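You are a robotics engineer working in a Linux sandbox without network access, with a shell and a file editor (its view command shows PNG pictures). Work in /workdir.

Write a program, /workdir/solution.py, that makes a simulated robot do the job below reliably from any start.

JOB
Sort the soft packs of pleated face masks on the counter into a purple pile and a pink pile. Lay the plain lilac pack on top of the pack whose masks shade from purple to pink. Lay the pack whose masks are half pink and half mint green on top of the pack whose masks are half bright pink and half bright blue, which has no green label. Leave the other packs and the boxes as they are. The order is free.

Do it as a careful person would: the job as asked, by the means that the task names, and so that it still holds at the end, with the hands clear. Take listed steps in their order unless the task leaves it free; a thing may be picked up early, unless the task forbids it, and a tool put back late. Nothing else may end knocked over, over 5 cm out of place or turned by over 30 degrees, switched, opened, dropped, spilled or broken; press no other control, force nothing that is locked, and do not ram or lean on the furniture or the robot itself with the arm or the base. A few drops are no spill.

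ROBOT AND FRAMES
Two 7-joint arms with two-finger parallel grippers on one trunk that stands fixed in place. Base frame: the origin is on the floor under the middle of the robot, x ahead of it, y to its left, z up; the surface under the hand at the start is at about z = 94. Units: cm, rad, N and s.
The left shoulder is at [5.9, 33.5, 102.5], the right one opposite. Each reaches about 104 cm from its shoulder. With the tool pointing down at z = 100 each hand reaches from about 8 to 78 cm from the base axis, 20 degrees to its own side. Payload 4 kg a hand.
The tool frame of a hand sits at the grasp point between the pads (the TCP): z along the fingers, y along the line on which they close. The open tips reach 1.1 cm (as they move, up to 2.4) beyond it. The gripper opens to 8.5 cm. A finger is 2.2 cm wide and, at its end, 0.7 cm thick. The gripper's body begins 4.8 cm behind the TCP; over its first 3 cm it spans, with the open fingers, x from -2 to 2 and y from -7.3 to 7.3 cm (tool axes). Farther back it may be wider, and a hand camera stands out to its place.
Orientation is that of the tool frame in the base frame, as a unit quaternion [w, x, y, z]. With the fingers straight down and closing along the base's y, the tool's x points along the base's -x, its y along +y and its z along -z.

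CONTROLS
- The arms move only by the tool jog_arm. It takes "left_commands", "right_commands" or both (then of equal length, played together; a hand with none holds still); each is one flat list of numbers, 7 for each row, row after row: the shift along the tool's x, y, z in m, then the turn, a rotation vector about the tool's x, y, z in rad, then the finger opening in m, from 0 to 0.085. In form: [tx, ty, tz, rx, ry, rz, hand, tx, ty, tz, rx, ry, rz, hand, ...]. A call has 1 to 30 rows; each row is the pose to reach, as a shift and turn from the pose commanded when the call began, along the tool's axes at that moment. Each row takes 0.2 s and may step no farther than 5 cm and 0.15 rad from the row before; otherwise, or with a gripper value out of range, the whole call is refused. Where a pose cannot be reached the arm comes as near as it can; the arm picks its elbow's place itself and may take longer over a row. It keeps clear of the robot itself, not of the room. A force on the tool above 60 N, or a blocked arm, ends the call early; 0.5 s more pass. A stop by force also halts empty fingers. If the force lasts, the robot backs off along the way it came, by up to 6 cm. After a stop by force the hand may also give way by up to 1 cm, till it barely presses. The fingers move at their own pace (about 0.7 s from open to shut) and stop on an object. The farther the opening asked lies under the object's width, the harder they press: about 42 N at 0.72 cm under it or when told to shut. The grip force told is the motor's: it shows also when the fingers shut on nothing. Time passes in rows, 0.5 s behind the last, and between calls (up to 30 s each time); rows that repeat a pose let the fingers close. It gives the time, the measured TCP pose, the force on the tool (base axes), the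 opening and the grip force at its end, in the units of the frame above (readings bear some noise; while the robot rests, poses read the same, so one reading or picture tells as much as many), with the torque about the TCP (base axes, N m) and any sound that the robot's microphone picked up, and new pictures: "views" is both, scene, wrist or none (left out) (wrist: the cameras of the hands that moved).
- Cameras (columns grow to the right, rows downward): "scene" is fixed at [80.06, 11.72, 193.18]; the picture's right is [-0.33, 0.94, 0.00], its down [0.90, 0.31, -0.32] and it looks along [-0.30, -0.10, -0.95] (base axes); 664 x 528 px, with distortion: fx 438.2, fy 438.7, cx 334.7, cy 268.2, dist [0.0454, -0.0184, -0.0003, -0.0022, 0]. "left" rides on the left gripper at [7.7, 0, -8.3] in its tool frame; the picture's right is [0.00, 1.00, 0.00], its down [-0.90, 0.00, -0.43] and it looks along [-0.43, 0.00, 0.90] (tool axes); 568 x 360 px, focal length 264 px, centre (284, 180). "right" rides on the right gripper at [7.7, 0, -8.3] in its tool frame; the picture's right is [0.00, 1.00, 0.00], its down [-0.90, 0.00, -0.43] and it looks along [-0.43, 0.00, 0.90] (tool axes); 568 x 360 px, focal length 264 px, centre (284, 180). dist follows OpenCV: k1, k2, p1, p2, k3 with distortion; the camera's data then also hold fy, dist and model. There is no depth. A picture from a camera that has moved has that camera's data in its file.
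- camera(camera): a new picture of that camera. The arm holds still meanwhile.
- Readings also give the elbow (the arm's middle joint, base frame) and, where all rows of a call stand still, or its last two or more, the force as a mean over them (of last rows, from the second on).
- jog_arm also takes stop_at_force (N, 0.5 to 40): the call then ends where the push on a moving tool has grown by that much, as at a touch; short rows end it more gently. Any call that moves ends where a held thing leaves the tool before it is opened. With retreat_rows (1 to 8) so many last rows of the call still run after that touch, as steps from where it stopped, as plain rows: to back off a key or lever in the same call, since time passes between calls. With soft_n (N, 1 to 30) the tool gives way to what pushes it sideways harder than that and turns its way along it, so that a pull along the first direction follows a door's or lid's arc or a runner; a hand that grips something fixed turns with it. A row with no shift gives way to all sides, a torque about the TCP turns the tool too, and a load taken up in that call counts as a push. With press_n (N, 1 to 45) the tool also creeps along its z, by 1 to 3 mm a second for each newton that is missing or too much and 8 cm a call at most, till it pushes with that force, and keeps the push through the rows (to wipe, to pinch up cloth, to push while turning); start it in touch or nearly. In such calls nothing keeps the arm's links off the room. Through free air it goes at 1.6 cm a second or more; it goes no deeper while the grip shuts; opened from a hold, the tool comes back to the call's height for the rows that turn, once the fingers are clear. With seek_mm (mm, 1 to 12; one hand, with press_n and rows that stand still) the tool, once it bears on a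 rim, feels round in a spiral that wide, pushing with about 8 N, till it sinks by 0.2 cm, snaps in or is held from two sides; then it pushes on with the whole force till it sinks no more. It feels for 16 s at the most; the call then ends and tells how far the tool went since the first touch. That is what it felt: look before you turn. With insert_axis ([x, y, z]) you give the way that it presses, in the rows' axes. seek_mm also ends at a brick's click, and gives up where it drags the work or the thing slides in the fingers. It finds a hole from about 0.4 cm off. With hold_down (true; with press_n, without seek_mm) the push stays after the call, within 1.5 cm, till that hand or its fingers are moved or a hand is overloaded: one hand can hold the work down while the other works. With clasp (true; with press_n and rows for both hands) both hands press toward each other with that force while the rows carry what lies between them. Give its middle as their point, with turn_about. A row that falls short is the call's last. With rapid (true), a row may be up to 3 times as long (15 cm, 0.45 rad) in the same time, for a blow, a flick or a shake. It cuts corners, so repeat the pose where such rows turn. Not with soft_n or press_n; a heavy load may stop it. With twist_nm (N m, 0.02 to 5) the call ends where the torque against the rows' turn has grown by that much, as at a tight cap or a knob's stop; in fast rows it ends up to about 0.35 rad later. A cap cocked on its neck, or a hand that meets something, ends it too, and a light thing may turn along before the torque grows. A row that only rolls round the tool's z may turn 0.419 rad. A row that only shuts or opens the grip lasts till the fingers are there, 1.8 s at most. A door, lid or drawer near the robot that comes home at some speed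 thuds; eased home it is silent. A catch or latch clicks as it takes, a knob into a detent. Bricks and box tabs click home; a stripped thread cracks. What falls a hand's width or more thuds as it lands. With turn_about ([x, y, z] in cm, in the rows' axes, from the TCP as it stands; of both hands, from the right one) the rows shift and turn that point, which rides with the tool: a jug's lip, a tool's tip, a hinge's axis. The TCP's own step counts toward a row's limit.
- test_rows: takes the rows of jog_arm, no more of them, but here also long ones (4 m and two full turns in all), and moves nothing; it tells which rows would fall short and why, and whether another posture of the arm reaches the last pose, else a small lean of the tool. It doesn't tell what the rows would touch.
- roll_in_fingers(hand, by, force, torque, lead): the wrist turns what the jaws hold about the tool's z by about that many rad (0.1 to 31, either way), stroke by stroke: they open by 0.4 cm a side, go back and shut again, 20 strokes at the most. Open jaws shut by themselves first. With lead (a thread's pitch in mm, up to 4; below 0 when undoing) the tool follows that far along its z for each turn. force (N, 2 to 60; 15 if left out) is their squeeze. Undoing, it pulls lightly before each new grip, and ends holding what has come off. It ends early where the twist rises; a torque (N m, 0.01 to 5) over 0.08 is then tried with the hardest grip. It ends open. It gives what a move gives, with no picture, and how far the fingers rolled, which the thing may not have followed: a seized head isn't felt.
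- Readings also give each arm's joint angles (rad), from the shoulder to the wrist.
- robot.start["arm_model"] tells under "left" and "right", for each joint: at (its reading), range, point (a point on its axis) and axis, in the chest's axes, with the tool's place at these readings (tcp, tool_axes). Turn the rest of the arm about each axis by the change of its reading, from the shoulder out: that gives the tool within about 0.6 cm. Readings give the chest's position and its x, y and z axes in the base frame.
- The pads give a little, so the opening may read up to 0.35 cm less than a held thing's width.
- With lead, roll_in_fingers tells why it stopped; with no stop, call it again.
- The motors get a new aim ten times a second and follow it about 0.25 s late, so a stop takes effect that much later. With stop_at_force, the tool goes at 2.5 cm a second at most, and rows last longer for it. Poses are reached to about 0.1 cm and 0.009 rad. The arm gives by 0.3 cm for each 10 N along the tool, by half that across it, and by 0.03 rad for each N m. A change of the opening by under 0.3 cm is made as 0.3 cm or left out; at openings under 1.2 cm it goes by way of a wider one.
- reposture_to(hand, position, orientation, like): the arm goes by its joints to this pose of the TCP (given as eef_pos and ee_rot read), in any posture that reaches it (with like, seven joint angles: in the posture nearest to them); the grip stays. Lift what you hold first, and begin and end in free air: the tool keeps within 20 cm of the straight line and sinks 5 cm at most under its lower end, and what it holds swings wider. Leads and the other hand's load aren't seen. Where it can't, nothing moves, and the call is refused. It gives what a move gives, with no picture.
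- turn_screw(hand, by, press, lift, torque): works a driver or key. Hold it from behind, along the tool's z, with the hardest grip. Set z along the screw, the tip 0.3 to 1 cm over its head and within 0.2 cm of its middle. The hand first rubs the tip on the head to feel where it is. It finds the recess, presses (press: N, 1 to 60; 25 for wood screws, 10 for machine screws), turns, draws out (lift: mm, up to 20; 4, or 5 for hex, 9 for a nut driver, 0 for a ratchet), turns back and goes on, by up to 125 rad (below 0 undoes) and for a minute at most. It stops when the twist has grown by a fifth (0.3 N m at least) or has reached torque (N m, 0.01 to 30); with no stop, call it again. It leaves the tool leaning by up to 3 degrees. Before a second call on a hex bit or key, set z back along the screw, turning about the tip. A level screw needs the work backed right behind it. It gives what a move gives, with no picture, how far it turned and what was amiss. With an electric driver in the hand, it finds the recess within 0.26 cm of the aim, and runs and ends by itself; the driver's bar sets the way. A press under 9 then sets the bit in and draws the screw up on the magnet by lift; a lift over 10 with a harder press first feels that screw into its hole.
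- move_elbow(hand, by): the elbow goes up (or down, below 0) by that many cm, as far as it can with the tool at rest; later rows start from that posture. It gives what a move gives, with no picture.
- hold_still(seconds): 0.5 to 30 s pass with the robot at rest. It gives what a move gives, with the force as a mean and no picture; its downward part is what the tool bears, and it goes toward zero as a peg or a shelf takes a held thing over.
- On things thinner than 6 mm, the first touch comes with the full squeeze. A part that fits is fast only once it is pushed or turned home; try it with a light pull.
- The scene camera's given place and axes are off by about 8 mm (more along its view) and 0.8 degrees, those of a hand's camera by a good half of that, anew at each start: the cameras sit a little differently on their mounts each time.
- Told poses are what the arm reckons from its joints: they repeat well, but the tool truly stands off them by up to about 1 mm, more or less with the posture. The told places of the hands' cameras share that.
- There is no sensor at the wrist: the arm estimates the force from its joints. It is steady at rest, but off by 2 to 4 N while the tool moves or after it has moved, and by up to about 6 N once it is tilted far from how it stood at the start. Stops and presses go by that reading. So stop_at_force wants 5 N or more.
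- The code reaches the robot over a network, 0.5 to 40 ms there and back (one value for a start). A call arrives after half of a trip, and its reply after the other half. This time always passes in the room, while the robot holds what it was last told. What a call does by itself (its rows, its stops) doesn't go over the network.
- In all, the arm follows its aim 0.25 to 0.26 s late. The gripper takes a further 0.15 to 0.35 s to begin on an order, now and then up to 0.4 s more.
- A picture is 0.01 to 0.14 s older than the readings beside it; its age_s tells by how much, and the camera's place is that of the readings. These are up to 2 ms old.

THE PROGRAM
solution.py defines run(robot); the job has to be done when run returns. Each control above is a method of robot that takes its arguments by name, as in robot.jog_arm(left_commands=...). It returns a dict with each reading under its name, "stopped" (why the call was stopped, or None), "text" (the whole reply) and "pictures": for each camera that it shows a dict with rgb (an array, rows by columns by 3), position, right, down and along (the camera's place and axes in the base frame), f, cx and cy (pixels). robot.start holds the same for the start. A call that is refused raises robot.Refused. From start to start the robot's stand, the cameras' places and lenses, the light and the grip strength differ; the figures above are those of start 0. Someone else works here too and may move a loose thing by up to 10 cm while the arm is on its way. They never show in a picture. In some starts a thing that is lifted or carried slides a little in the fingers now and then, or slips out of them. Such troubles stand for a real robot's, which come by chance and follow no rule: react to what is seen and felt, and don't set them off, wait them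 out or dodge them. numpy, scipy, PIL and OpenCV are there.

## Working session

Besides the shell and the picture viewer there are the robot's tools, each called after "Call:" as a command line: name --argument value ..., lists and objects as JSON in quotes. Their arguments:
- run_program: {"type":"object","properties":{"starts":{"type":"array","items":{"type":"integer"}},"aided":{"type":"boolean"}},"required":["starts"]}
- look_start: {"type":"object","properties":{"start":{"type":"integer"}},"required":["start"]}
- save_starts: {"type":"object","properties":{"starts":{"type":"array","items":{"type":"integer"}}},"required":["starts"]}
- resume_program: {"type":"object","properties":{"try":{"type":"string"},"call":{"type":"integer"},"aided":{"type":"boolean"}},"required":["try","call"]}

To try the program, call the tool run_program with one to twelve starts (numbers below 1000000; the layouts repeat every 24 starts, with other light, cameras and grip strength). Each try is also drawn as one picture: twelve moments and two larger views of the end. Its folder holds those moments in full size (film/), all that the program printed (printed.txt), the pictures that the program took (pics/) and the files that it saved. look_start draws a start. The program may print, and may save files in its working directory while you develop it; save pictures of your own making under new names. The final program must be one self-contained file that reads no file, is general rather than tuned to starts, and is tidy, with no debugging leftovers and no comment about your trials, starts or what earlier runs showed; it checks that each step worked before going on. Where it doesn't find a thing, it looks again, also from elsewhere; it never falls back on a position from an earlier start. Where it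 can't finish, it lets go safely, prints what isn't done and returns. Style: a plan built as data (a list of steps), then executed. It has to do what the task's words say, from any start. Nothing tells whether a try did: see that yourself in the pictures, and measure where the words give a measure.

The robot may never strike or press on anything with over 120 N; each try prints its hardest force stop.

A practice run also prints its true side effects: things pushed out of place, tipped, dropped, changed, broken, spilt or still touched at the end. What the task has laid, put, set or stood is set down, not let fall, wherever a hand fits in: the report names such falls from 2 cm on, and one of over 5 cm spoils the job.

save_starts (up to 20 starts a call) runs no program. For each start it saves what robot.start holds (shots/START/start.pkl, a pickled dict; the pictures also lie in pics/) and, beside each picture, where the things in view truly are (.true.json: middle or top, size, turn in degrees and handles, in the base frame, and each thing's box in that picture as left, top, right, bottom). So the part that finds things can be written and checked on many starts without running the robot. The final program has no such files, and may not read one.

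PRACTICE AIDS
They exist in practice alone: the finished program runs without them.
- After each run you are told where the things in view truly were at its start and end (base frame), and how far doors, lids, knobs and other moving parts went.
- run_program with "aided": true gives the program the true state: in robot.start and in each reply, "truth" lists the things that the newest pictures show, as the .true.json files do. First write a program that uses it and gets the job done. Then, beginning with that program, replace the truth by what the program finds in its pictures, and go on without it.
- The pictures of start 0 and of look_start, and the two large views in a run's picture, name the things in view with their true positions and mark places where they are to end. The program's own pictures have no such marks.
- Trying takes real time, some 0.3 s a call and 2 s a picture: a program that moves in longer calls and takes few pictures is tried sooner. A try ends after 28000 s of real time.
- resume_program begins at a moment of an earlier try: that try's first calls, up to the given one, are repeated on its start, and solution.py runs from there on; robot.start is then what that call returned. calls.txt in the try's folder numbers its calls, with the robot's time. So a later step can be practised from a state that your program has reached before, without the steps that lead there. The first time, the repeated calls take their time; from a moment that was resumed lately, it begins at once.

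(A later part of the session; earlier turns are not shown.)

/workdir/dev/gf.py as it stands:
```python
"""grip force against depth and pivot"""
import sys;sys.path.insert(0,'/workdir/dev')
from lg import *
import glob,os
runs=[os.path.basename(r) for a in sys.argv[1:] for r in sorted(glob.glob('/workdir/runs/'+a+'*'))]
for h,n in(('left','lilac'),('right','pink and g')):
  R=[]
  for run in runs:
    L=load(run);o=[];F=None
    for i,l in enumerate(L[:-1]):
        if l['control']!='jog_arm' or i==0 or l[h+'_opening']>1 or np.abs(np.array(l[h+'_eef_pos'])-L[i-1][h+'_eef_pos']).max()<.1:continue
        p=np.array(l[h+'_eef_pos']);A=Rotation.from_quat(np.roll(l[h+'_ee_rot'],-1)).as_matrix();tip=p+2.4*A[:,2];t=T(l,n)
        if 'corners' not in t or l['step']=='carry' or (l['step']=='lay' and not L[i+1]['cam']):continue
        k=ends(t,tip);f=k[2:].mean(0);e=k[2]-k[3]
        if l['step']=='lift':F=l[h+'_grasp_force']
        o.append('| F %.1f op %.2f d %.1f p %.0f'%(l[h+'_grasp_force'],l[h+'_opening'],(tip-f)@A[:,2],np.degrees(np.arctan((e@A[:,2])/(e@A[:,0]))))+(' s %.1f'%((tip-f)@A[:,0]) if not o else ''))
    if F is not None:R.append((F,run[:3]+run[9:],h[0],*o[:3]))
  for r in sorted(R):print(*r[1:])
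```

Call:
run_program --starts '[61,80,81,82,83,84,85,86,87,88,89,90]' --aided true

```text
start 61: the program ran to its end; ended at 124 s after 67 calls; force stops 0; side effects: none; picture: runs/067_start61/film.png
truly, at the start (base frame, cm): lilac mask pack middle [35.0, 17.0, 101.3], turned -90.0 degrees; purple and pink mask pack middle [66.6, -9.8, 96.2], turned 23.0 degrees; pink and green mask pack middle [35.1, -11.0, 100.5], turned -90.0 degrees; pink and blue mask pack middle [73.2, 16.3, 96.0], turned 101.0 degrees; berry chew bar middle [38.0, -11.0, 95.2], turned 1.0 degrees; berry chew bar middle [35.5, -11.0, 95.2], turned 0.0 degrees; pink sweets box middle [33.5, -11.0, 96.7], turned 0.0 degrees; berry chew bar middle [33.0, -11.0, 95.2], turned -1.0 degrees; soap box middle [40.5, 17.0, 99.1], turned -90.0 degrees; soap box middle [40.5, 17.0, 95.7], turned -90.0 degrees; kitchen scale tare button middle [40.9, 37.5, 95.9], slid to -0.0 (shut 0.0, open 0.2); green-label mask pack middle [67.0, -2.1, 95.5], turned 6.0 degrees; kitchen scale middle [49.5, 43.0, 94.9], turned -90.0 degrees; kids mask pack middle [78.2, -11.2, 96.4], turned 128.0 degrees; kids mask pack middle [73.7, -42.8, 94.6], turned 76.0 degrees; green-label mask pack middle [69.4, 27.8, 95.2], turned 95.0 degrees
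truly, at the end (base frame, cm): lilac mask pack middle [67.1, -11.2, 96.7]; purple and pink mask pack middle [66.3, -9.7, 95.9]; pink and green mask pack middle [73.4, 15.7, 97.0]; pink and blue mask pack middle [73.0, 16.7, 95.9], turned 100.0 degrees; kitchen scale tare button middle [40.9, 37.5, 95.9], slid to -0.0 (shut 0.0, open 0.2); kitchen scale middle [49.5, 43.0, 94.9], turned -90.0 degrees; soap box middle [40.5, 17.0, 99.1], turned -90.0 degrees; soap box middle [33.5, 17.0, 99.1], turned -90.0 degrees; soap box middle [40.5, 17.0, 95.7], turned -90.0 degrees; soap box middle [33.5, 17.0, 95.7], turned -90.0 degrees
truly, parts that move: kitchen scale tare button slides from 0 (shut) to 2 (open) mm: -0 at the start, -0 to -0 on the way, -0 at the end
Done: the lilac pack on the purple and pink pack.
Done: the pink and green pack on the pink and blue pack.

start 80: the program ran to its end; ended at 120 s after 70 calls; force stops 0; side effects: none; picture: runs/067_start80/film.png
truly, at the start (base frame, cm): lilac mask pack middle [40.0, 22.0, 101.3], turned -90.0 degrees; purple and pink mask pack middle [71.6, -4.8, 96.2], turned 23.0 degrees; pink and green mask pack middle [40.1, -6.0, 100.5], turned -90.0 degrees; pink and blue mask pack middle [78.2, 21.3, 96.0], turned 101.0 degrees; soap box middle [45.5, 22.0, 99.1], turned -90.0 degrees; pink sweets box middle [38.5, -6.0, 96.7], turned 0.0 degrees; berry chew bar middle [43.0, -6.0, 95.2], turned 1.0 degrees; berry chew bar middle [40.5, -6.0, 95.2], turned 0.0 degrees; berry chew bar middle [38.0, -6.0, 95.2], turned -1.0 degrees; kitchen scale tare button middle [45.9, 42.5, 95.9], slid to -0.0 (shut 0.0, open 0.2); kitchen scale middle [54.5, 48.0, 94.9], turned -90.0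 degrees; green-label mask pack middle [72.0, 2.9, 95.5], turned 6.0 degrees; green-label mask pack middle [74.4, 32.8, 95.2], turned 95.0 degrees; kids mask pack middle [83.2, -6.2, 96.4], turned 128.0 degrees
truly, at the end (base frame, cm): lilac mask pack middle [70.5, -3.0, 97.2]; purple and pink mask pack middle [71.3, -4.9, 96.1], turned 24.0 degrees; pink and green mask pack middle [78.5, 20.8, 97.1]; pink and blue mask pack middle [78.0, 21.6, 96.0], turned 100.0 degrees; kitchen scale tare button middle [45.9, 42.5, 95.9], slid to -0.0 (shut 0.0, open 0.2); kitchen scale middle [54.5, 48.0, 94.9], turned -90.0 degrees; soap box middle [45.5, 22.0, 99.1], turned -90.0 degrees; soap box middle [38.5, 22.0, 99.1], turned -90.0 degrees; soap box middle [45.5, 22.0, 95.7], turned -90.0 degrees; soap box middle [38.5, 22.0, 95.7], turned -90.0 degrees
truly, parts that move: kitchen scale tare button slides from 0 (shut) to 2 (open) mm: -0 at the start, -0 to -0 on the way, -0 at the end
Done: the lilac pack on the purple and pink pack.
Done: the pink and green pack on the pink and blue pack.

start 81: the program ran to its end; ended at 119 s after 67 calls; force stops 0; side effects: none; picture: runs/067_start81/film.png
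truly, at the start (base frame, cm): lilac mask pack middle [35.0, 17.0, 101.3], turned -90.0 degrees; purple and pink mask pack middle [66.6, -9.8, 96.2], turned 23.0 degrees; pink and green mask pack middle [35.1, -11.0, 100.5], turned -90.0 degrees; pink and blue mask pack middle [73.2, 16.3, 96.0], turned 101.0 degrees; soap box middle [40.5, 17.0, 99.1], turned -90.0 degrees; berry chew bar middle [38.0, -11.0, 95.2], turned 1.0 degrees; pink sweets box middle [33.5, -11.0, 96.7], turned 0.0 degrees; berry chew bar middle [35.5, -11.0, 95.2], turned 0.0 degrees; soap box middle [40.5, 17.0, 95.7], turned -90.0 degrees; soap box middle [33.5, 17.0, 95.7], turned -90.0 degrees; kitchen scale tare button middle [40.9, 37.5, 95.9], slid to -0.0 (shut 0.0, open 0.2); kitchen scale middle [49.5, 43.0, 94.9], turned -90.0 degrees; green-label mask pack middle [67.0, -2.0, 95.5], turned 6.0 degrees; green-label mask pack middle [69.4, 27.8, 95.2], turned 95.0 degrees; kids mask pack middle [78.2, -11.2, 96.4], turned 128.0 degrees; kids mask pack middle [73.7, -42.8, 94.6], turned 76.0 degrees
truly, at the end (base frame, cm): lilac mask pack middle [66.4, -10.0, 97.3]; purple and pink mask pack middle [66.4, -9.9, 96.1], turned 24.0 degrees; pink and green mask pack middle [73.4, 15.7, 97.1]; pink and blue mask pack middle [73.0, 16.6, 96.0], turned 100.0 degrees; kitchen scale tare button middle [40.9, 37.5, 95.9], slid to -0.0 (shut 0.0, open 0.2); kitchen scale middle [49.5, 43.0, 94.9], turned -90.0 degrees; soap box middle [40.5, 17.0, 99.1], turned -90.0 degrees; soap box middle [33.5, 17.0, 99.1], turned -90.0 degrees; soap box middle [40.5, 17.0, 95.7], turned -90.0 degrees
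truly, parts that move: kitchen scale tare button slides from 0 (shut) to 2 (open) mm: -0 at the start, -0 to -0 on the way, -0 at the end
Done: the lilac pack on the purple and pink pack.
Done: the pink and green pack on the pink and blue pack.

start 82: the program ran to its end; ended at 121 s after 67 calls; force stops 0; side effects: none; picture: runs/067_start82/film.png
truly, at the start (base frame, cm): lilac mask pack middle [45.0, 17.0, 101.3], turned -90.0 degrees; purple and pink mask pack middle [76.6, -9.8, 96.2], turned 23.0 degrees; pink and green mask pack middle [45.1, -11.0, 100.5], turned -90.0 degrees; pink and blue mask pack middle [83.2, 16.3, 96.0], turned 101.0 degrees; soap box middle [43.5, 17.0, 99.1], turned -90.0 degrees; pink sweets box middle [43.5, -11.0, 96.7], turned 0.0 degrees; berry chew bar middle [45.5, -11.0, 95.2], turned 0.0 degrees; soap box middle [43.5, 17.0, 95.7], turned -90.0 degrees; berry chew bar middle [48.0, -11.0, 95.2], turned 1.0 degrees; soap box middle [50.5, 17.0, 99.1], turned -90.0 degrees; soap box middle [50.5, 17.0, 95.7], turned -90.0 degrees; kitchen scale tare button middle [50.9, 37.5, 95.9], slid to -0.0 (shut 0.0, open 0.2); kitchen scale middle [59.5, 43.0, 94.9], turned -90.0 degrees
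truly, at the end (base frame, cm): lilac mask pack middle [76.7, -9.6, 97.4]; purple and pink mask pack middle [76.3, -9.9, 96.1], turned 24.0 degrees; pink and green mask pack middle [82.5, 15.7, 97.0]; pink and blue mask pack middle [83.0, 16.6, 96.0], turned 100.0 degrees; kitchen scale tare button middle [50.9, 37.5, 95.9], slid to -0.0 (shut 0.0, open 0.2); kitchen scale middle [59.5, 43.0, 94.9], turned -90.0 degrees; soap box middle [43.5, 17.0, 99.1], turned -90.0 degrees; soap box middle [50.5, 17.0, 99.1], turned -90.0 degrees; soap box middle [43.5, 17.0, 95.7], turned -90.0 degrees; soap box middle [50.5, 17.0, 95.7], turned -90.0 degrees; pink sweets box middle [43.5, -11.0, 96.7], turned 0.0 degrees
truly, parts that move: kitchen scale tare button slides from 0 (shut) to 2 (open) mm: -0 at the start, -0 to -0 on the way, -0 at the end
Done: the lilac pack on the purple and pink pack.
Done: the pink and green pack on the pink and blue pack.

start 83: the program ran to its end; ended at 114 s after 66 calls; force stops 0; side effects: none; picture: runs/067_start83/film.png
truly, at the start (base frame, cm): lilac mask pack middle [40.0, 17.0, 101.3], turned -90.0 degrees; purple and pink mask pack middle [71.6, -9.8, 96.2], turned 23.0 degrees; pink and green mask pack middle [40.1, -11.0, 100.5], turned -90.0 degrees; pink and blue mask pack middle [78.2, 16.3, 96.0], turned 101.0 degrees; soap box middle [45.5, 17.0, 99.1], turned -90.0 degrees; soap box middle [38.5, 17.0, 99.1], turned -90.0 degrees; soap box middle [45.5, 17.0, 95.7], turned -90.0 degrees; soap box middle [38.5, 17.0, 95.7], turned -90.0 degrees; pink sweets box middle [38.5, -11.0, 96.7], turned 0.0 degrees; berry chew bar middle [38.0, -11.0, 95.2], turned -1.0 degrees; berry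 chew bar middle [40.5, -11.0, 95.2], turned 0.0 degrees; berry chew bar middle [43.0, -11.0, 95.2], turned 1.0 degrees; kitchen scale tare button middle [45.9, 37.5, 95.9], slid to -0.0 (shut 0.0, open 0.2); kitchen scale middle [54.5, 43.0, 94.9], turned -90.0 degrees; green-label mask pack middle [74.4, 27.8, 95.2], turned 95.0 degrees; green-label mask pack middle [72.0, -2.1, 95.5], turned 6.0 degrees
truly, at the end (base frame, cm): lilac mask pack middle [71.7, -10.1, 96.8]; purple and pink mask pack middle [71.5, -9.8, 96.0]; pink and green mask pack middle [79.2, 15.7, 97.1]; pink and blue mask pack middle [78.0, 16.5, 95.9], turned 100.0 degrees; kitchen scale tare button middle [45.9, 37.5, 95.9], slid to -0.0 (shut 0.0, open 0.2); kitchen scale middle [54.5, 43.0, 94.9], turned -90.0 degrees; soap box middle [45.5, 17.0, 99.1], turned -90.0 degrees; soap box middle [38.5, 17.0, 99.1], turned -90.0 degrees; soap box middle [45.5, 17.0, 95.7], turned -90.0 degrees; soap box middle [38.5, 17.0, 95.7], turned -90.0 degrees; pink sweets box middle [38.5, -11.0, 96.7], turned 0.0 degrees
truly, parts that move: kitchen scale tare button slides from 0 (shut) to 2 (open) mm: -0 at the start, -0 to -0 on the way, -0 at the end
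Done: the lilac pack on the purple and pink pack.
Done: the pink and green pack on the pink and blue pack.

start 84: the program ran to its end; ended at 133 s after 66 calls; force stops 0; side effects: none; picture: runs/067_start84/film.png
truly, at the start (base frame, cm): lilac mask pack middle [40.0, 22.0, 101.3], turned -90.0 degrees; purple and pink mask pack middle [71.6, -4.8, 96.2], turned 23.0 degrees; pink and green mask pack middle [40.1, -6.0, 100.5], turned -90.0 degrees; pink and blue mask pack middle [78.2, 21.3, 96.0], turned 101.0 degrees; pink sweets box middle [38.5, -6.0, 96.7], turned 0.0 degrees; berry chew bar middle [38.0, -6.0, 95.2], turned -1.0 degrees; berry chew bar middle [40.5, -6.0, 95.2], turned 0.0 degrees; berry chew bar middle [43.0, -6.0, 95.2], turned 1.0 degrees; soap box middle [38.5, 22.0, 99.1], turned -90.0 degrees; soap box middle [45.5, 22.0, 99.1], turned -90.0 degrees; soap box middle [38.5, 22.0, 95.7], turned -90.0 degrees; soap box middle [45.5, 22.0, 95.7], turned -90.0 degrees; kitchen scale tare button middle [45.9, 42.5, 95.9], slid to -0.0 (shut 0.0, open 0.2); green-label mask pack middle [72.0, 2.9, 95.5], turned 6.0 degrees; kitchen scale middle [54.5, 48.0, 94.9], turned -90.0 degrees
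truly, at the end (base frame, cm): lilac mask pack middle [71.8, -5.0, 97.4]; purple and pink mask pack middle [71.3, -5.0, 96.1], turned 24.0 degrees; pink and green mask pack middle [77.2, 24.0, 96.7]; pink and blue mask pack middle [77.9, 21.7, 95.9], turned 101.0 degrees; kitchen scale tare button middle [45.9, 42.5, 95.9], slid to -0.0 (shut 0.0, open 0.2); kitchen scale middle [54.5, 48.0, 94.9], turned -90.0 degrees; soap box middle [45.5, 22.0, 99.1], turned -90.0 degrees; soap box middle [38.5, 22.0, 99.1], turned -90.0 degrees; soap box middle [45.5, 22.0, 95.7], turned -90.0 degrees; soap box middle [38.5, 22.0, 95.7], turned -90.0 degrees
truly, parts that move: kitchen scale tare button slides from 0 (shut) to 2 (open) mm: -0 at the start, -0 to -0 on the way, -0 at the end
Done: the lilac pack on the purple and pink pack.
Done: the pink and green pack on the pink and blue pack.

start 85: the program ran to its end; ended at 122 s after 66 calls; force stops 0; side effects: none; picture: runs/067_start85/film.png
truly, at the start (base frame, cm): lilac mask pack middle [35.0, 17.0, 101.3], turned -90.0 degrees; purple and pink mask pack middle [66.6, -9.8, 96.2], turned 23.0 degrees; pink and green mask pack middle [35.1, -11.0, 100.5], turned -90.0 degrees; pink and blue mask pack middle [73.2, 16.3, 96.0], turned 101.0 degrees; pink sweets box middle [33.5, -11.0, 96.7], turned 0.0 degrees; soap box middle [33.5, 17.0, 99.1], turned -90.0 degrees; berry chew bar middle [35.5, -11.0, 95.2], turned 0.0 degrees; berry chew bar middle [38.0, -11.0, 95.2], turned 1.0 degrees; soap box middle [40.5, 17.0, 99.1], turned -90.0 degrees; soap box middle [33.5, 17.0, 95.7], turned -90.0 degrees; soap box middle [40.5, 17.0, 95.7], turned -90.0 degrees; kitchen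 scale tare button middle [40.9, 37.5, 95.9], slid to -0.0 (shut 0.0, open 0.2); kitchen scale middle [49.5, 43.0, 94.9], turned -90.0 degrees; green-label mask pack middle [67.0, -2.1, 95.5], turned 6.0 degrees
truly, at the end (base frame, cm): lilac mask pack middle [66.5, -10.3, 96.7]; purple and pink mask pack middle [66.5, -9.8, 95.9]; pink and green mask pack middle [72.9, 17.0, 96.9]; pink and blue mask pack middle [73.1, 16.5, 96.0], turned 100.0 degrees; kitchen scale tare button middle [40.9, 37.5, 95.9], slid to -0.0 (shut 0.0, open 0.2); kitchen scale middle [49.5, 43.0, 94.9], turned -90.0 degrees; soap box middle [40.5, 17.0, 99.1], turned -90.0 degrees; soap box middle [33.5, 17.0, 99.1], turned -90.0 degrees; soap box middle [40.5, 17.0, 95.7], turned -90.0 degrees
truly, parts that move: kitchen scale tare button slides from 0 (shut) to 2 (open) mm: -0 at the start, -0 to -0 on the way, -0 at the end
Done: the lilac pack on the purple and pink pack.
Done: the pink and green pack on the pink and blue pack.

start 86: the program ran to its end; ended at 127 s after 69 calls; force stops 0; side effects: none; picture: runs/067_start86/film.png
truly, at the start (base frame, cm): lilac mask pack middle [45.0, 17.0, 101.3], turned -90.0 degrees; purple and pink mask pack middle [76.6, -9.8, 96.2], turned 23.0 degrees; pink and green mask pack middle [45.1, -11.0, 100.5], turned -90.0 degrees; pink and blue mask pack middle [83.2, 16.3, 96.0], turned 101.0 degrees; pink sweets box middle [43.5, -11.0, 96.7], turned 0.0 degrees; berry chew bar middle [43.0, -11.0, 95.2], turned -1.0 degrees; berry chew bar middle [45.5, -11.0, 95.2], turned 0.0 degrees; soap box middle [43.5, 17.0, 99.1], turned -90.0 degrees; berry chew bar middle [48.0, -11.0, 95.2], turned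 1.0 degrees; soap box middle [43.5, 17.0, 95.7], turned -90.0 degrees; soap box middle [50.5, 17.0, 99.1], turned -90.0 degrees; soap box middle [50.5, 17.0, 95.7], turned -90.0 degrees; kitchen scale tare button middle [50.9, 37.5, 95.9], slid to -0.0 (shut 0.0, open 0.2)
truly, at the end (base frame, cm): lilac mask pack middle [78.9, -9.0, 97.0]; purple and pink mask pack middle [76.4, -9.6, 95.9]; pink and green mask pack middle [82.7, 15.6, 97.0]; pink and blue mask pack middle [83.1, 16.6, 96.0], turned 101.0 degrees; kitchen scale tare button middle [50.9, 37.5, 95.9], slid to -0.0 (shut 0.0, open 0.2); kitchen scale middle [59.5, 43.0, 94.9], turned -90.0 degrees; soap box middle [43.5, 17.0, 99.1], turned -90.0 degrees; soap box middle [50.5, 17.0, 99.1], turned -90.0 degrees; soap box middle [43.5, 17.0, 95.7], turned -90.0 degrees; pink sweets box middle [43.5, -11.0, 96.7], turned 0.0 degrees; soap box middle [50.5, 17.0, 95.7], turned -90.0 degrees
truly, parts that move: kitchen scale tare button slides from 0 (shut) to 2 (open) mm: -0 at the start, -0 to -0 on the way, -0 at the end
Done: the lilac pack on the purple and pink pack.
Done: the pink and green pack on the pink and blue pack.

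start 87: the program ran to its end; ended at 152 s after 83 calls; force stops 0; side effects: none; picture: runs/067_start87/film.png
truly, at the start (base frame, cm): lilac mask pack middle [40.0, 17.0, 101.3], turned -90.0 degrees; purple and pink mask pack middle [71.6, -9.8, 96.2], turned 23.0 degrees; pink and green mask pack middle [40.1, -11.0, 100.5], turned -90.0 degrees; pink and blue mask pack middle [78.2, 16.3, 96.0], turned 101.0 degrees; soap box middle [38.5, 17.0, 99.1], turned -90.0 degrees; pink sweets box middle [38.5, -11.0, 96.7], turned 0.0 degrees; berry chew bar middle [40.5, -11.0, 95.2], turned 0.0 degrees; soap box middle [45.5, 17.0, 99.1], turned -90.0 degrees; berry chew bar middle [43.0, -11.0, 95.2], turned 1.0 degrees; soap box middle [38.5, 17.0, 95.7], turned -90.0 degrees; soap box middle [45.5, 17.0, 95.7], turned -90.0 degrees; kitchen scale tare button middle [45.9, 37.5, 95.9], slid to -0.0 (shut 0.0, open 0.2); kitchen scale middle [54.5, 43.0, 94.9], turned -90.0 degrees; green-label mask pack middle [72.0, -2.1, 95.5], turned 6.0 degrees
truly, at the end (base frame, cm): lilac mask pack middle [73.4, -10.2, 97.6]; purple and pink mask pack middle [71.2, -10.0, 96.1], turned 24.0 degrees; pink and green mask pack middle [76.7, 18.5, 96.7]; pink and blue mask pack middle [78.0, 16.7, 95.9], turned 100.0 degrees; kitchen scale tare button middle [45.9, 37.5, 95.9], slid to -0.0 (shut 0.0, open 0.2); kitchen scale middle [54.5, 43.0, 94.9], turned -90.0 degrees; soap box middle [45.5, 17.0, 99.1], turned -90.0 degrees; soap box middle [38.5, 17.0, 99.1], turned -90.0 degrees; soap box middle [45.5, 17.0, 95.7], turned -90.0 degrees; soap box middle [38.5, 17.0, 95.7], turned -90.0 degrees
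truly, parts that move: kitchen scale tare button slides from 0 (shut) to 2 (open) mm: -0 at the start, -0 to -0 on the way, -0 at the end
Done: the lilac pack on the purple and pink pack.
Done: the pink and green pack on the pink and blue pack.

start 88: the program ran to its end; ended at 114 s after 66 calls; force stops 0; side effects: none; picture: runs/067_start88/film.png
truly, at the start (base frame, cm): lilac mask pack middle [40.0, 22.0, 101.3], turned -90.0 degrees; purple and pink mask pack middle [71.6, -4.8, 96.2], turned 23.0 degrees; pink and green mask pack middle [40.1, -6.0, 100.5], turned -90.0 degrees; pink and blue mask pack middle [78.2, 21.3, 96.0], turned 101.0 degrees; soap box middle [38.5, 22.0, 99.1], turned -90.0 degrees; soap box middle [45.5, 22.0, 99.1], turned -90.0 degrees; soap box middle [38.5, 22.0, 95.7], turned -90.0 degrees; soap box middle [45.5, 22.0, 95.7], turned -90.0 degrees; pink sweets box middle [38.5, -6.0, 96.7], turned 0.0 degrees; berry chew bar middle [38.0, -6.0, 95.2], turned -1.0 degrees; berry chew bar middle [40.5, -6.0, 95.2], turned 0.0 degrees; berry chew bar middle [43.0, -6.0, 95.2], turned 1.0 degrees; kitchen scale tare button middle [45.9, 42.5, 95.9], slid to -0.0 (shut 0.0, open 0.2); kitchen scale middle [54.5, 48.0, 94.9], turned -90.0 degrees; green-label mask pack middle [74.4, 32.8, 95.2], turned 95.0 degrees; green-label mask pack middle [72.0, 2.9, 95.5], turned 6.0 degrees
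truly, at the end (base frame, cm): lilac mask pack middle [71.6, -5.1, 97.3]; purple and pink mask pack middle [71.4, -4.9, 96.1], turned 24.0 degrees; pink and green mask pack middle [78.6, 20.2, 97.1]; pink and blue mask pack middle [78.0, 21.6, 96.0], turned 101.0 degrees; kitchen scale tare button middle [45.9, 42.5, 95.9], slid to -0.0 (shut 0.0, open 0.2); kitchen scale middle [54.5, 48.0, 94.9], turned -90.0 degrees; soap box middle [45.5, 22.0, 99.1], turned -90.0 degrees; soap box middle [38.5, 22.0, 99.1], turned -90.0 degrees; soap box middle [45.5, 22.0, 95.7], turned -90.0 degrees; soap box middle [38.5, 22.0, 95.7], turned -90.0 degrees
truly, parts that move: kitchen scale tare button slides from 0 (shut) to 2 (open) mm: -0 at the start, -0 to -0 on the way, -0 at the end
Done: the lilac pack on the purple and pink pack.
Done: the pink and green pack on the pink and blue pack.

start 89: the program ran to its end; ended at 117 s after 68 calls; force stops 0; side effects: none; picture: runs/067_start89/film.png
truly, at the start (base frame, cm): lilac mask pack middle [35.0, 17.0, 101.3], turned -90.0 degrees; purple and pink mask pack middle [66.6, -9.8, 96.2], turned 23.0 degrees; pink and green mask pack middle [35.1, -11.0, 100.5], turned -90.0 degrees; pink and blue mask pack middle [73.2, 16.3, 96.0], turned 101.0 degrees; soap box middle [40.5, 17.0, 99.1], turned -90.0 degrees; soap box middle [33.5, 17.0, 99.1], turned -90.0 degrees; soap box middle [40.5, 17.0, 95.7], turned -90.0 degrees; soap box middle [33.5, 17.0, 95.7], turned -90.0 degrees; pink sweets box middle [33.5, -11.0, 96.7], turned 0.0 degrees; kitchen scale tare button middle [40.9, 37.5, 95.9], slid to -0.0 (shut 0.0, open 0.2); kitchen scale middle [49.5, 43.0, 94.9], turned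 -90.0 degrees; green-label mask pack middle [69.4, 27.8, 95.2], turned 95.0 degrees; green-label mask pack middle [67.0, -2.1, 95.5], turned 6.0 degrees
truly, at the end (base frame, cm): lilac mask pack middle [65.8, -9.5, 97.2]; purple and pink mask pack middle [66.4, -9.9, 96.1], turned 24.0 degrees; pink and green mask pack middle [74.2, 15.9, 97.1]; pink and blue mask pack middle [73.0, 16.6, 95.9], turned 100.0 degrees; kitchen scale tare button middle [40.9, 37.5, 95.9], slid to -0.0 (shut 0.0, open 0.2); kitchen scale middle [49.5, 43.0, 94.9], turned -90.0 degrees; soap box middle [40.5, 17.0, 99.1], turned -90.0 degrees; soap box middle [33.5, 17.0, 99.1], turned -90.0 degrees; soap box middle [40.5, 17.0, 95.7], turned -90.0 degrees; soap box middle [33.5, 17.0, 95.7], turned -90.0 degrees
truly, parts that move: kitchen scale tare button slides from 0 (shut) to 2 (open) mm: -0 at the start, -0 to -0 on the way, -0 at the end
Done: the lilac pack on the purple and pink pack.
Done: the pink and green pack on the pink and blue pack.

start 90: the program ran to its end; ended at 133 s after 66 calls; force stops 0; side effects: none; picture: runs/067_start90/film.png
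truly, at the start (base frame, cm): lilac mask pack middle [45.0, 17.0, 101.3], turned -90.0 degrees; purple and pink mask pack middle [76.6, -9.8, 96.2], turned 23.0 degrees; pink and green mask pack middle [45.1, -11.0, 100.5], turned -90.0 degrees; pink and blue mask pack middle [83.2, 16.3, 96.0], turned 101.0 degrees; pink sweets box middle [43.5, -11.0, 96.7], turned 0.0 degrees; berry chew bar middle [45.5, -11.0, 95.2], turned 0.0 degrees; berry chew bar middle [48.0, -11.0, 95.2], turned 1.0 degrees; soap box middle [43.5, 17.0, 95.7], turned -90.0 degrees; soap box middle [50.5, 17.0, 99.1], turned -90.0 degrees; soap box middle [50.5, 17.0, 95.7], turned -90.0 degrees; kitchen scale tare button middle [50.9, 37.5, 95.9], slid to -0.0 (shut 0.0, open 0.2); green-label mask pack middle [77.0, -2.0, 95.5], turned 6.0 degrees; kitchen scale middle [59.5, 43.0, 94.9], turned -90.0 degrees
truly, at the end (base frame, cm): lilac mask pack middle [76.6, -10.3, 96.7]; purple and pink mask pack middle [76.5, -9.8, 95.9]; pink and green mask pack middle [83.8, 16.1, 97.1]; pink and blue mask pack middle [83.1, 16.5, 96.0], turned 100.0 degrees; kitchen scale tare button middle [50.9, 37.5, 95.9], slid to -0.0 (shut 0.0, open 0.2); kitchen scale middle [59.5, 43.0, 94.9], turned -90.0 degrees; soap box middle [43.5, 17.0, 99.1], turned -90.0 degrees; soap box middle [50.5, 17.0, 99.1], turned -90.0 degrees; soap box middle [43.5, 17.0, 95.7], turned -90.0 degrees; soap box middle [50.5, 17.0, 95.7], turned -90.0 degrees; pink sweets box middle [43.5, -11.0, 96.7], turned 0.0 degrees
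truly, parts that move: kitchen scale tare button slides from 0 (shut) to 2 (open) mm: -0 at the start, -0 to -0 on the way, -0 at the end
Done: the lilac pack on the purple and pink pack.
Done: the pink and green pack on the pink and blue pack.
```

```bash
cd /workdir; ls; ls dev runs | head -150; cd dev; python3 ly.py 067; python3 gf.py 067
```

```text
__pycache__
dev
pics
runs
shots
solution.py
start0
dev:
am.py
bt.py
build.sh
bv.py
cam.py
crop.py
cs.py
dbg.py
ds.py
dz.py
e1.py
e2.py
e3.py
e4.py
e5.py
e6.py
ed.py
fake.py
fc.py
fc2.py
ff.py
ff2.py
ff3.py
final_a.py
gf.py
hb.py
kin.py
ks.py
ks2.py
ks3.py
ks4.py
ks5.py
ks6.py
ks7.py
ks8.py
lg.py
lib.py
lk.py
ls.py
lt.py
ly.py
m0.png
m1.png
m2.png
m3.png
mont.py
op.py
p1_head.py
p2_arm.py
p2_arm_old.py
p2_v39.py
p2_v41.py
p2_v51.py
p2_v58.py
p3_stub.py
p3_v58.py
p3_vision.py
p4_old.py
p4_task.py
p4_v39.py
p4_v41.py
p4_v51.py
p4_v58.py
pm.py
pz.py
rs.py
sc.py
scan.py
simik.py
sm.py
t1.py
t2.py
t3.py
tex.py
tk.py
v.png
v.py
vt.py
vt2.py
vt3.py
x1.py
x2.py
x3.py
x4.py
xa.py
xb.py
xc.py
xd.py
xe.py
xf.py
xg.py

runs:
003_start0
004_start0
005_start0
006_start0
007_start0
008_start0
008_start1
008_start2
009_start0
010_start3
010_start4
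010_start5
010_start6
011_start10
011_start7
011_start8
011_start9
012_start8
013_start9
014_start9
015_start10
016_start10
017_start10
018_start10
019_start10
019_start11
019_start8
019_start9
020_start10
020_start11
020_start8
021_start10
021_start8
022_start12
022_start13
022_start14
022_start15
023_start12
023_start14
023_start16
023_start17
023_start18
023_start19
024_start12
024_start17
024_start18
025_start17
025_start20
025_start21
025_start22
025_start23
025_start36
026_start24
026_start25
026_start26
026_start27
067_start61 l [ 50.   0. 180.  22.] | d 2.5 p 3 | lay d 1.9 p 5 e 1.3 0.3 -1 | END 1.7 0.1 -1
067_start80 l [ 50.   0. 180.  22.] | d 3.5 p -2 | lay d 3.3 p 1 e -0.1 0.8 -3 | END -1.9 0.1 -7
067_start81 l [ 50.   0. 180.  22.] | d 3.2 p 1 | lay d 3.0 p 3 e -0.1 0.2 1 | END 0.2 -0.1 0
067_start82 l [ 50.   0. 180.  22.] | d 3.3 p -1 | lay d 3.1 p 5 e -0.2 0.5 1 | END 0.0 0.5 -0
067_start83 l [ 50.   0. 180.  22.] | d 3.3 p 0 | lay d 3.0 p 3 e 0.1 0.2 -2 | END 0.4 0.2 -2
067_start84 l [50.  0.  0. 22.] | d 3.5 p 2 | lay d 3.0 p -2 e -0.2 0.8 -3 | END 0.2 0.6 -3
067_start85 l [ 50.   0. 180.  22.] | d 3.4 p -2 | lay d 3.1 p 2 e -0.2 0.1 -2 | END 0.5 -0.3 -3
067_start86 l [ 42.   0. 180.  22.] | d 3.2 p -2 | lay d 2.4 p 13 e 0.1 2.8 12 | END 0.4 2.7 11
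067_start87 l [ 42.   0. 180.  22.] | d 2.1 p 1 | lay d 1.6 p 10 e 0.9 1.8 7 | END 1.2 1.8 7
067_start88 l [ 50.   0. 180.  22.] | d 2.9 p -3 | lay d 2.4 p 2 e 0.1 0.3 -2 | END 0.4 0.2 -3
067_start89 l [ 50.   0. 180.  22.] | d 3.7 p -3 | lay d 3.5 p -2 e -0.9 -0.3 -6 | END -0.5 -0.3 -7
067_start90 l [42.  0.  0. 22.] | d 3.2 p 3 | lay d 2.9 p -2 e -0.1 0.2 -4 | END 0.5 -0.1 -5
067_start61 r [42.  0.  0. 22.] | d 3.1 p -0 | lay d 2.9 p 3 e -0.2 -0.9 -2 | END 0.2 -0.9 -1
067_start80 r [50.   0.   0.  14.5] | d 3.7 p 3 | lay d 3.3 p 4 e -0.1 -1.0 -3 | END 0.3 -0.9 -5
067_start81 r [35.  0.  0. 22.] | d 3.0 p 1 | lay d 2.7 p 1 e 0.1 -0.8 -0 | END 0.2 -1.0 0
067_start82 r [35.   0.   0.  14.5] | d 2.9 p 1 | lay d 2.8 p 3 e -0.2 -0.8 -2 | END -0.7 -0.8 -2
067_start83 r [35.   0.   0.  14.5] | d 2.9 p -8 | lay d 2.9 p 0 e 0.4 -0.9 0 | END 1.0 -0.9 1
067_start84 r [50.   0.   0.  14.5] | d 3.6 p -1 | lay d 3.1 p -12 e -0.1 2.0 14 | END -0.2 2.4 12
067_start85 r [35.  0.  0. 22.] | d 3.2 p -1 | lay d 2.9 p -1 e -0.5 0.5 2 | END 0.0 0.6 5
067_start86 r [35.   0.   0.  14.5] | d 2.9 p 5 | lay d 2.6 p 5 e -0.5 -0.9 -4 | END -0.6 -0.8 -3
067_start87 r [35.   0.   0.  14.5] | d 2.6 p -2 | lay d 2.2 p -11 e -0.2 2.4 14 | lay d 2.1 p -28 e -0.7 2.7 15 | lay d 1.4 p -41 e -1.1 2.2 21 | END -0.9 2.0 21
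067_start88 r [50.   0.   0.  14.5] | d 2.9 p 9 | lay d 2.5 p 4 e 0.0 -1.3 -4 | END 0.3 -1.5 -3
067_start89 r [50.  0.  0. 22.] | d 2.3 p -2 | lay d 2.3 p 5 e 0.5 -0.9 -4 TOUCH | END 1.0 -0.9 -4
067_start90 r [35.   0.   0.  14.5] | d 3.1 p 4 | lay d 2.8 p 4 e 0.1 -0.4 -3 | END 0.6 -0.5 -3
06781 l | F 1.4 op 0.47 d 3.0 p -0 s 0.2 | F 0.8 op 0.44 d 3.2 p 1 | F 0.4 op 0.40 d 3.0 p 3
06785 l | F 1.2 op 0.43 d 3.1 p -1 s -0.1 | F 0.8 op 0.36 d 3.4 p -2 | F 0.8 op 0.36 d 3.1 p 2
06790 l | F 1.8 op 0.43 d 3.0 p 0 s 0.0 | F 0.8 op 0.36 d 3.2 p 3 | F 0.8 op 0.31 d 2.9 p -2
06788 l | F 0.0 op 0.43 d 2.7 p 1 s 0.1 | F 1.0 op 0.47 d 2.9 p -3 | F 0.2 op 0.43 d 2.4 p 2
06784 l | F 1.9 op 0.40 d 3.2 p 0 s -0.1 | F 1.2 op 0.33 d 3.5 p 2 | F 0.5 op 0.29 d 3.0 p -2
06782 l | F 8.1 op 0.15 d 3.2 p -1 s -0.2 | F 1.4 op 0.27 d 3.3 p -1 | F 1.8 op 0.23 d 3.1 p 5
06783 l | F 0.1 op 0.42 d 3.2 p 0 s -0.0 | F 1.5 op 0.46 d 3.3 p 0 | F 0.5 op 0.42 d 3.0 p 3
06761 l | F 0.4 op 0.36 d 2.4 p 0 s -0.7 | F 1.7 op 0.43 d 2.5 p 3 | F 0.0 op 0.31 d 1.9 p 5
06787 l | F 8.8 op 0.14 d 2.6 p 1 s -0.0 | F 0.1 op 0.61 d 2.2 p 1 | F 2.8 op 0.22 d 2.1 p 1
06780 l | F 3.1 op 0.29 d 3.2 p -1 s 0.0 | F 2.9 op 0.25 d 3.5 p -2 | F 2.6 op 0.22 d 3.3 p 1
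06789 l | F 7.7 op 0.20 d 3.4 p 1 s 0.0 | F 2.5 op 0.25 d 3.4 p -1 | F 3.0 op 0.25 d 3.7 p -3
06786 l | F 10.2 op 0.17 d 3.2 p 0 s 0.2 | F 32.3 op 0.13 d 3.2 p -2 | F 32.7 op 0.13 d 2.4 p 13
06782 r | F 1.0 op 0.34 d 2.8 p 0 s 0.3 | F 0.8 op 0.46 d 2.9 p 1 | F 1.0 op 0.42 d 2.8 p 3
06788 r | F 0.2 op 0.43 d 2.7 p -2 s 0.7 | F 1.2 op 0.53 d 2.9 p 9 | F 0.0 op 0.43 d 2.5 p 4
06790 r | F 1.6 op 0.55 d 2.9 p 1 s -0.0 | F 1.2 op 0.53 d 3.1 p 4 | F 1.0 op 0.48 d 2.8 p 4
06761 r | F 0.6 op 0.36 d 3.0 p 1 s 0.5 | F 1.3 op 0.41 d 3.1 p -0 | F 0.6 op 0.36 d 2.9 p 3
06781 r | F 1.0 op 0.40 d 2.7 p -1 s 0.4 | F 1.3 op 0.47 d 3.0 p 1 | F 0.5 op 0.40 d 2.7 p 1
06786 r | F 2.7 op 0.40 d 2.8 p 0 s 0.4 | F 1.7 op 0.32 d 2.9 p 5 | F 1.7 op 0.27 d 2.6 p 5
06789 r | F 0.9 op 0.36 d 2.3 p 1 s 0.2 | F 1.7 op 0.45 d 2.3 p -2 | F 0.2 op 0.31 d 2.3 p 5
06783 r | F 2.8 op 0.42 d 2.9 p -0 s 0.5 | F 1.8 op 0.34 d 2.9 p -8 | F 1.9 op 0.30 d 2.9 p 0
06785 r | F 3.0 op 0.40 d 3.0 p 1 s 0.5 | F 2.2 op 0.33 d 3.2 p -1 | F 1.0 op 0.26 d 2.9 p -1
06784 r | F 3.5 op 0.33 d 3.1 p -1 s 0.4 | F 3.3 op 0.24 d 3.6 p -1 | F 2.8 op 0.20 d 3.1 p -12
06787 r | F 18.1 op 0.14 d 3.0 p -1 s 0.0 | F 33.3 op 0.11 d 2.6 p -2 | F 34.1 op 0.14 d 2.2 p -11
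06780 r | F 9.9 op 0.25 d 3.3 p -0 s 0.6 | F 36.9 op 0.11 d 3.4 p 1 | F 37.8 op 0.11 d 3.5 p -0
```

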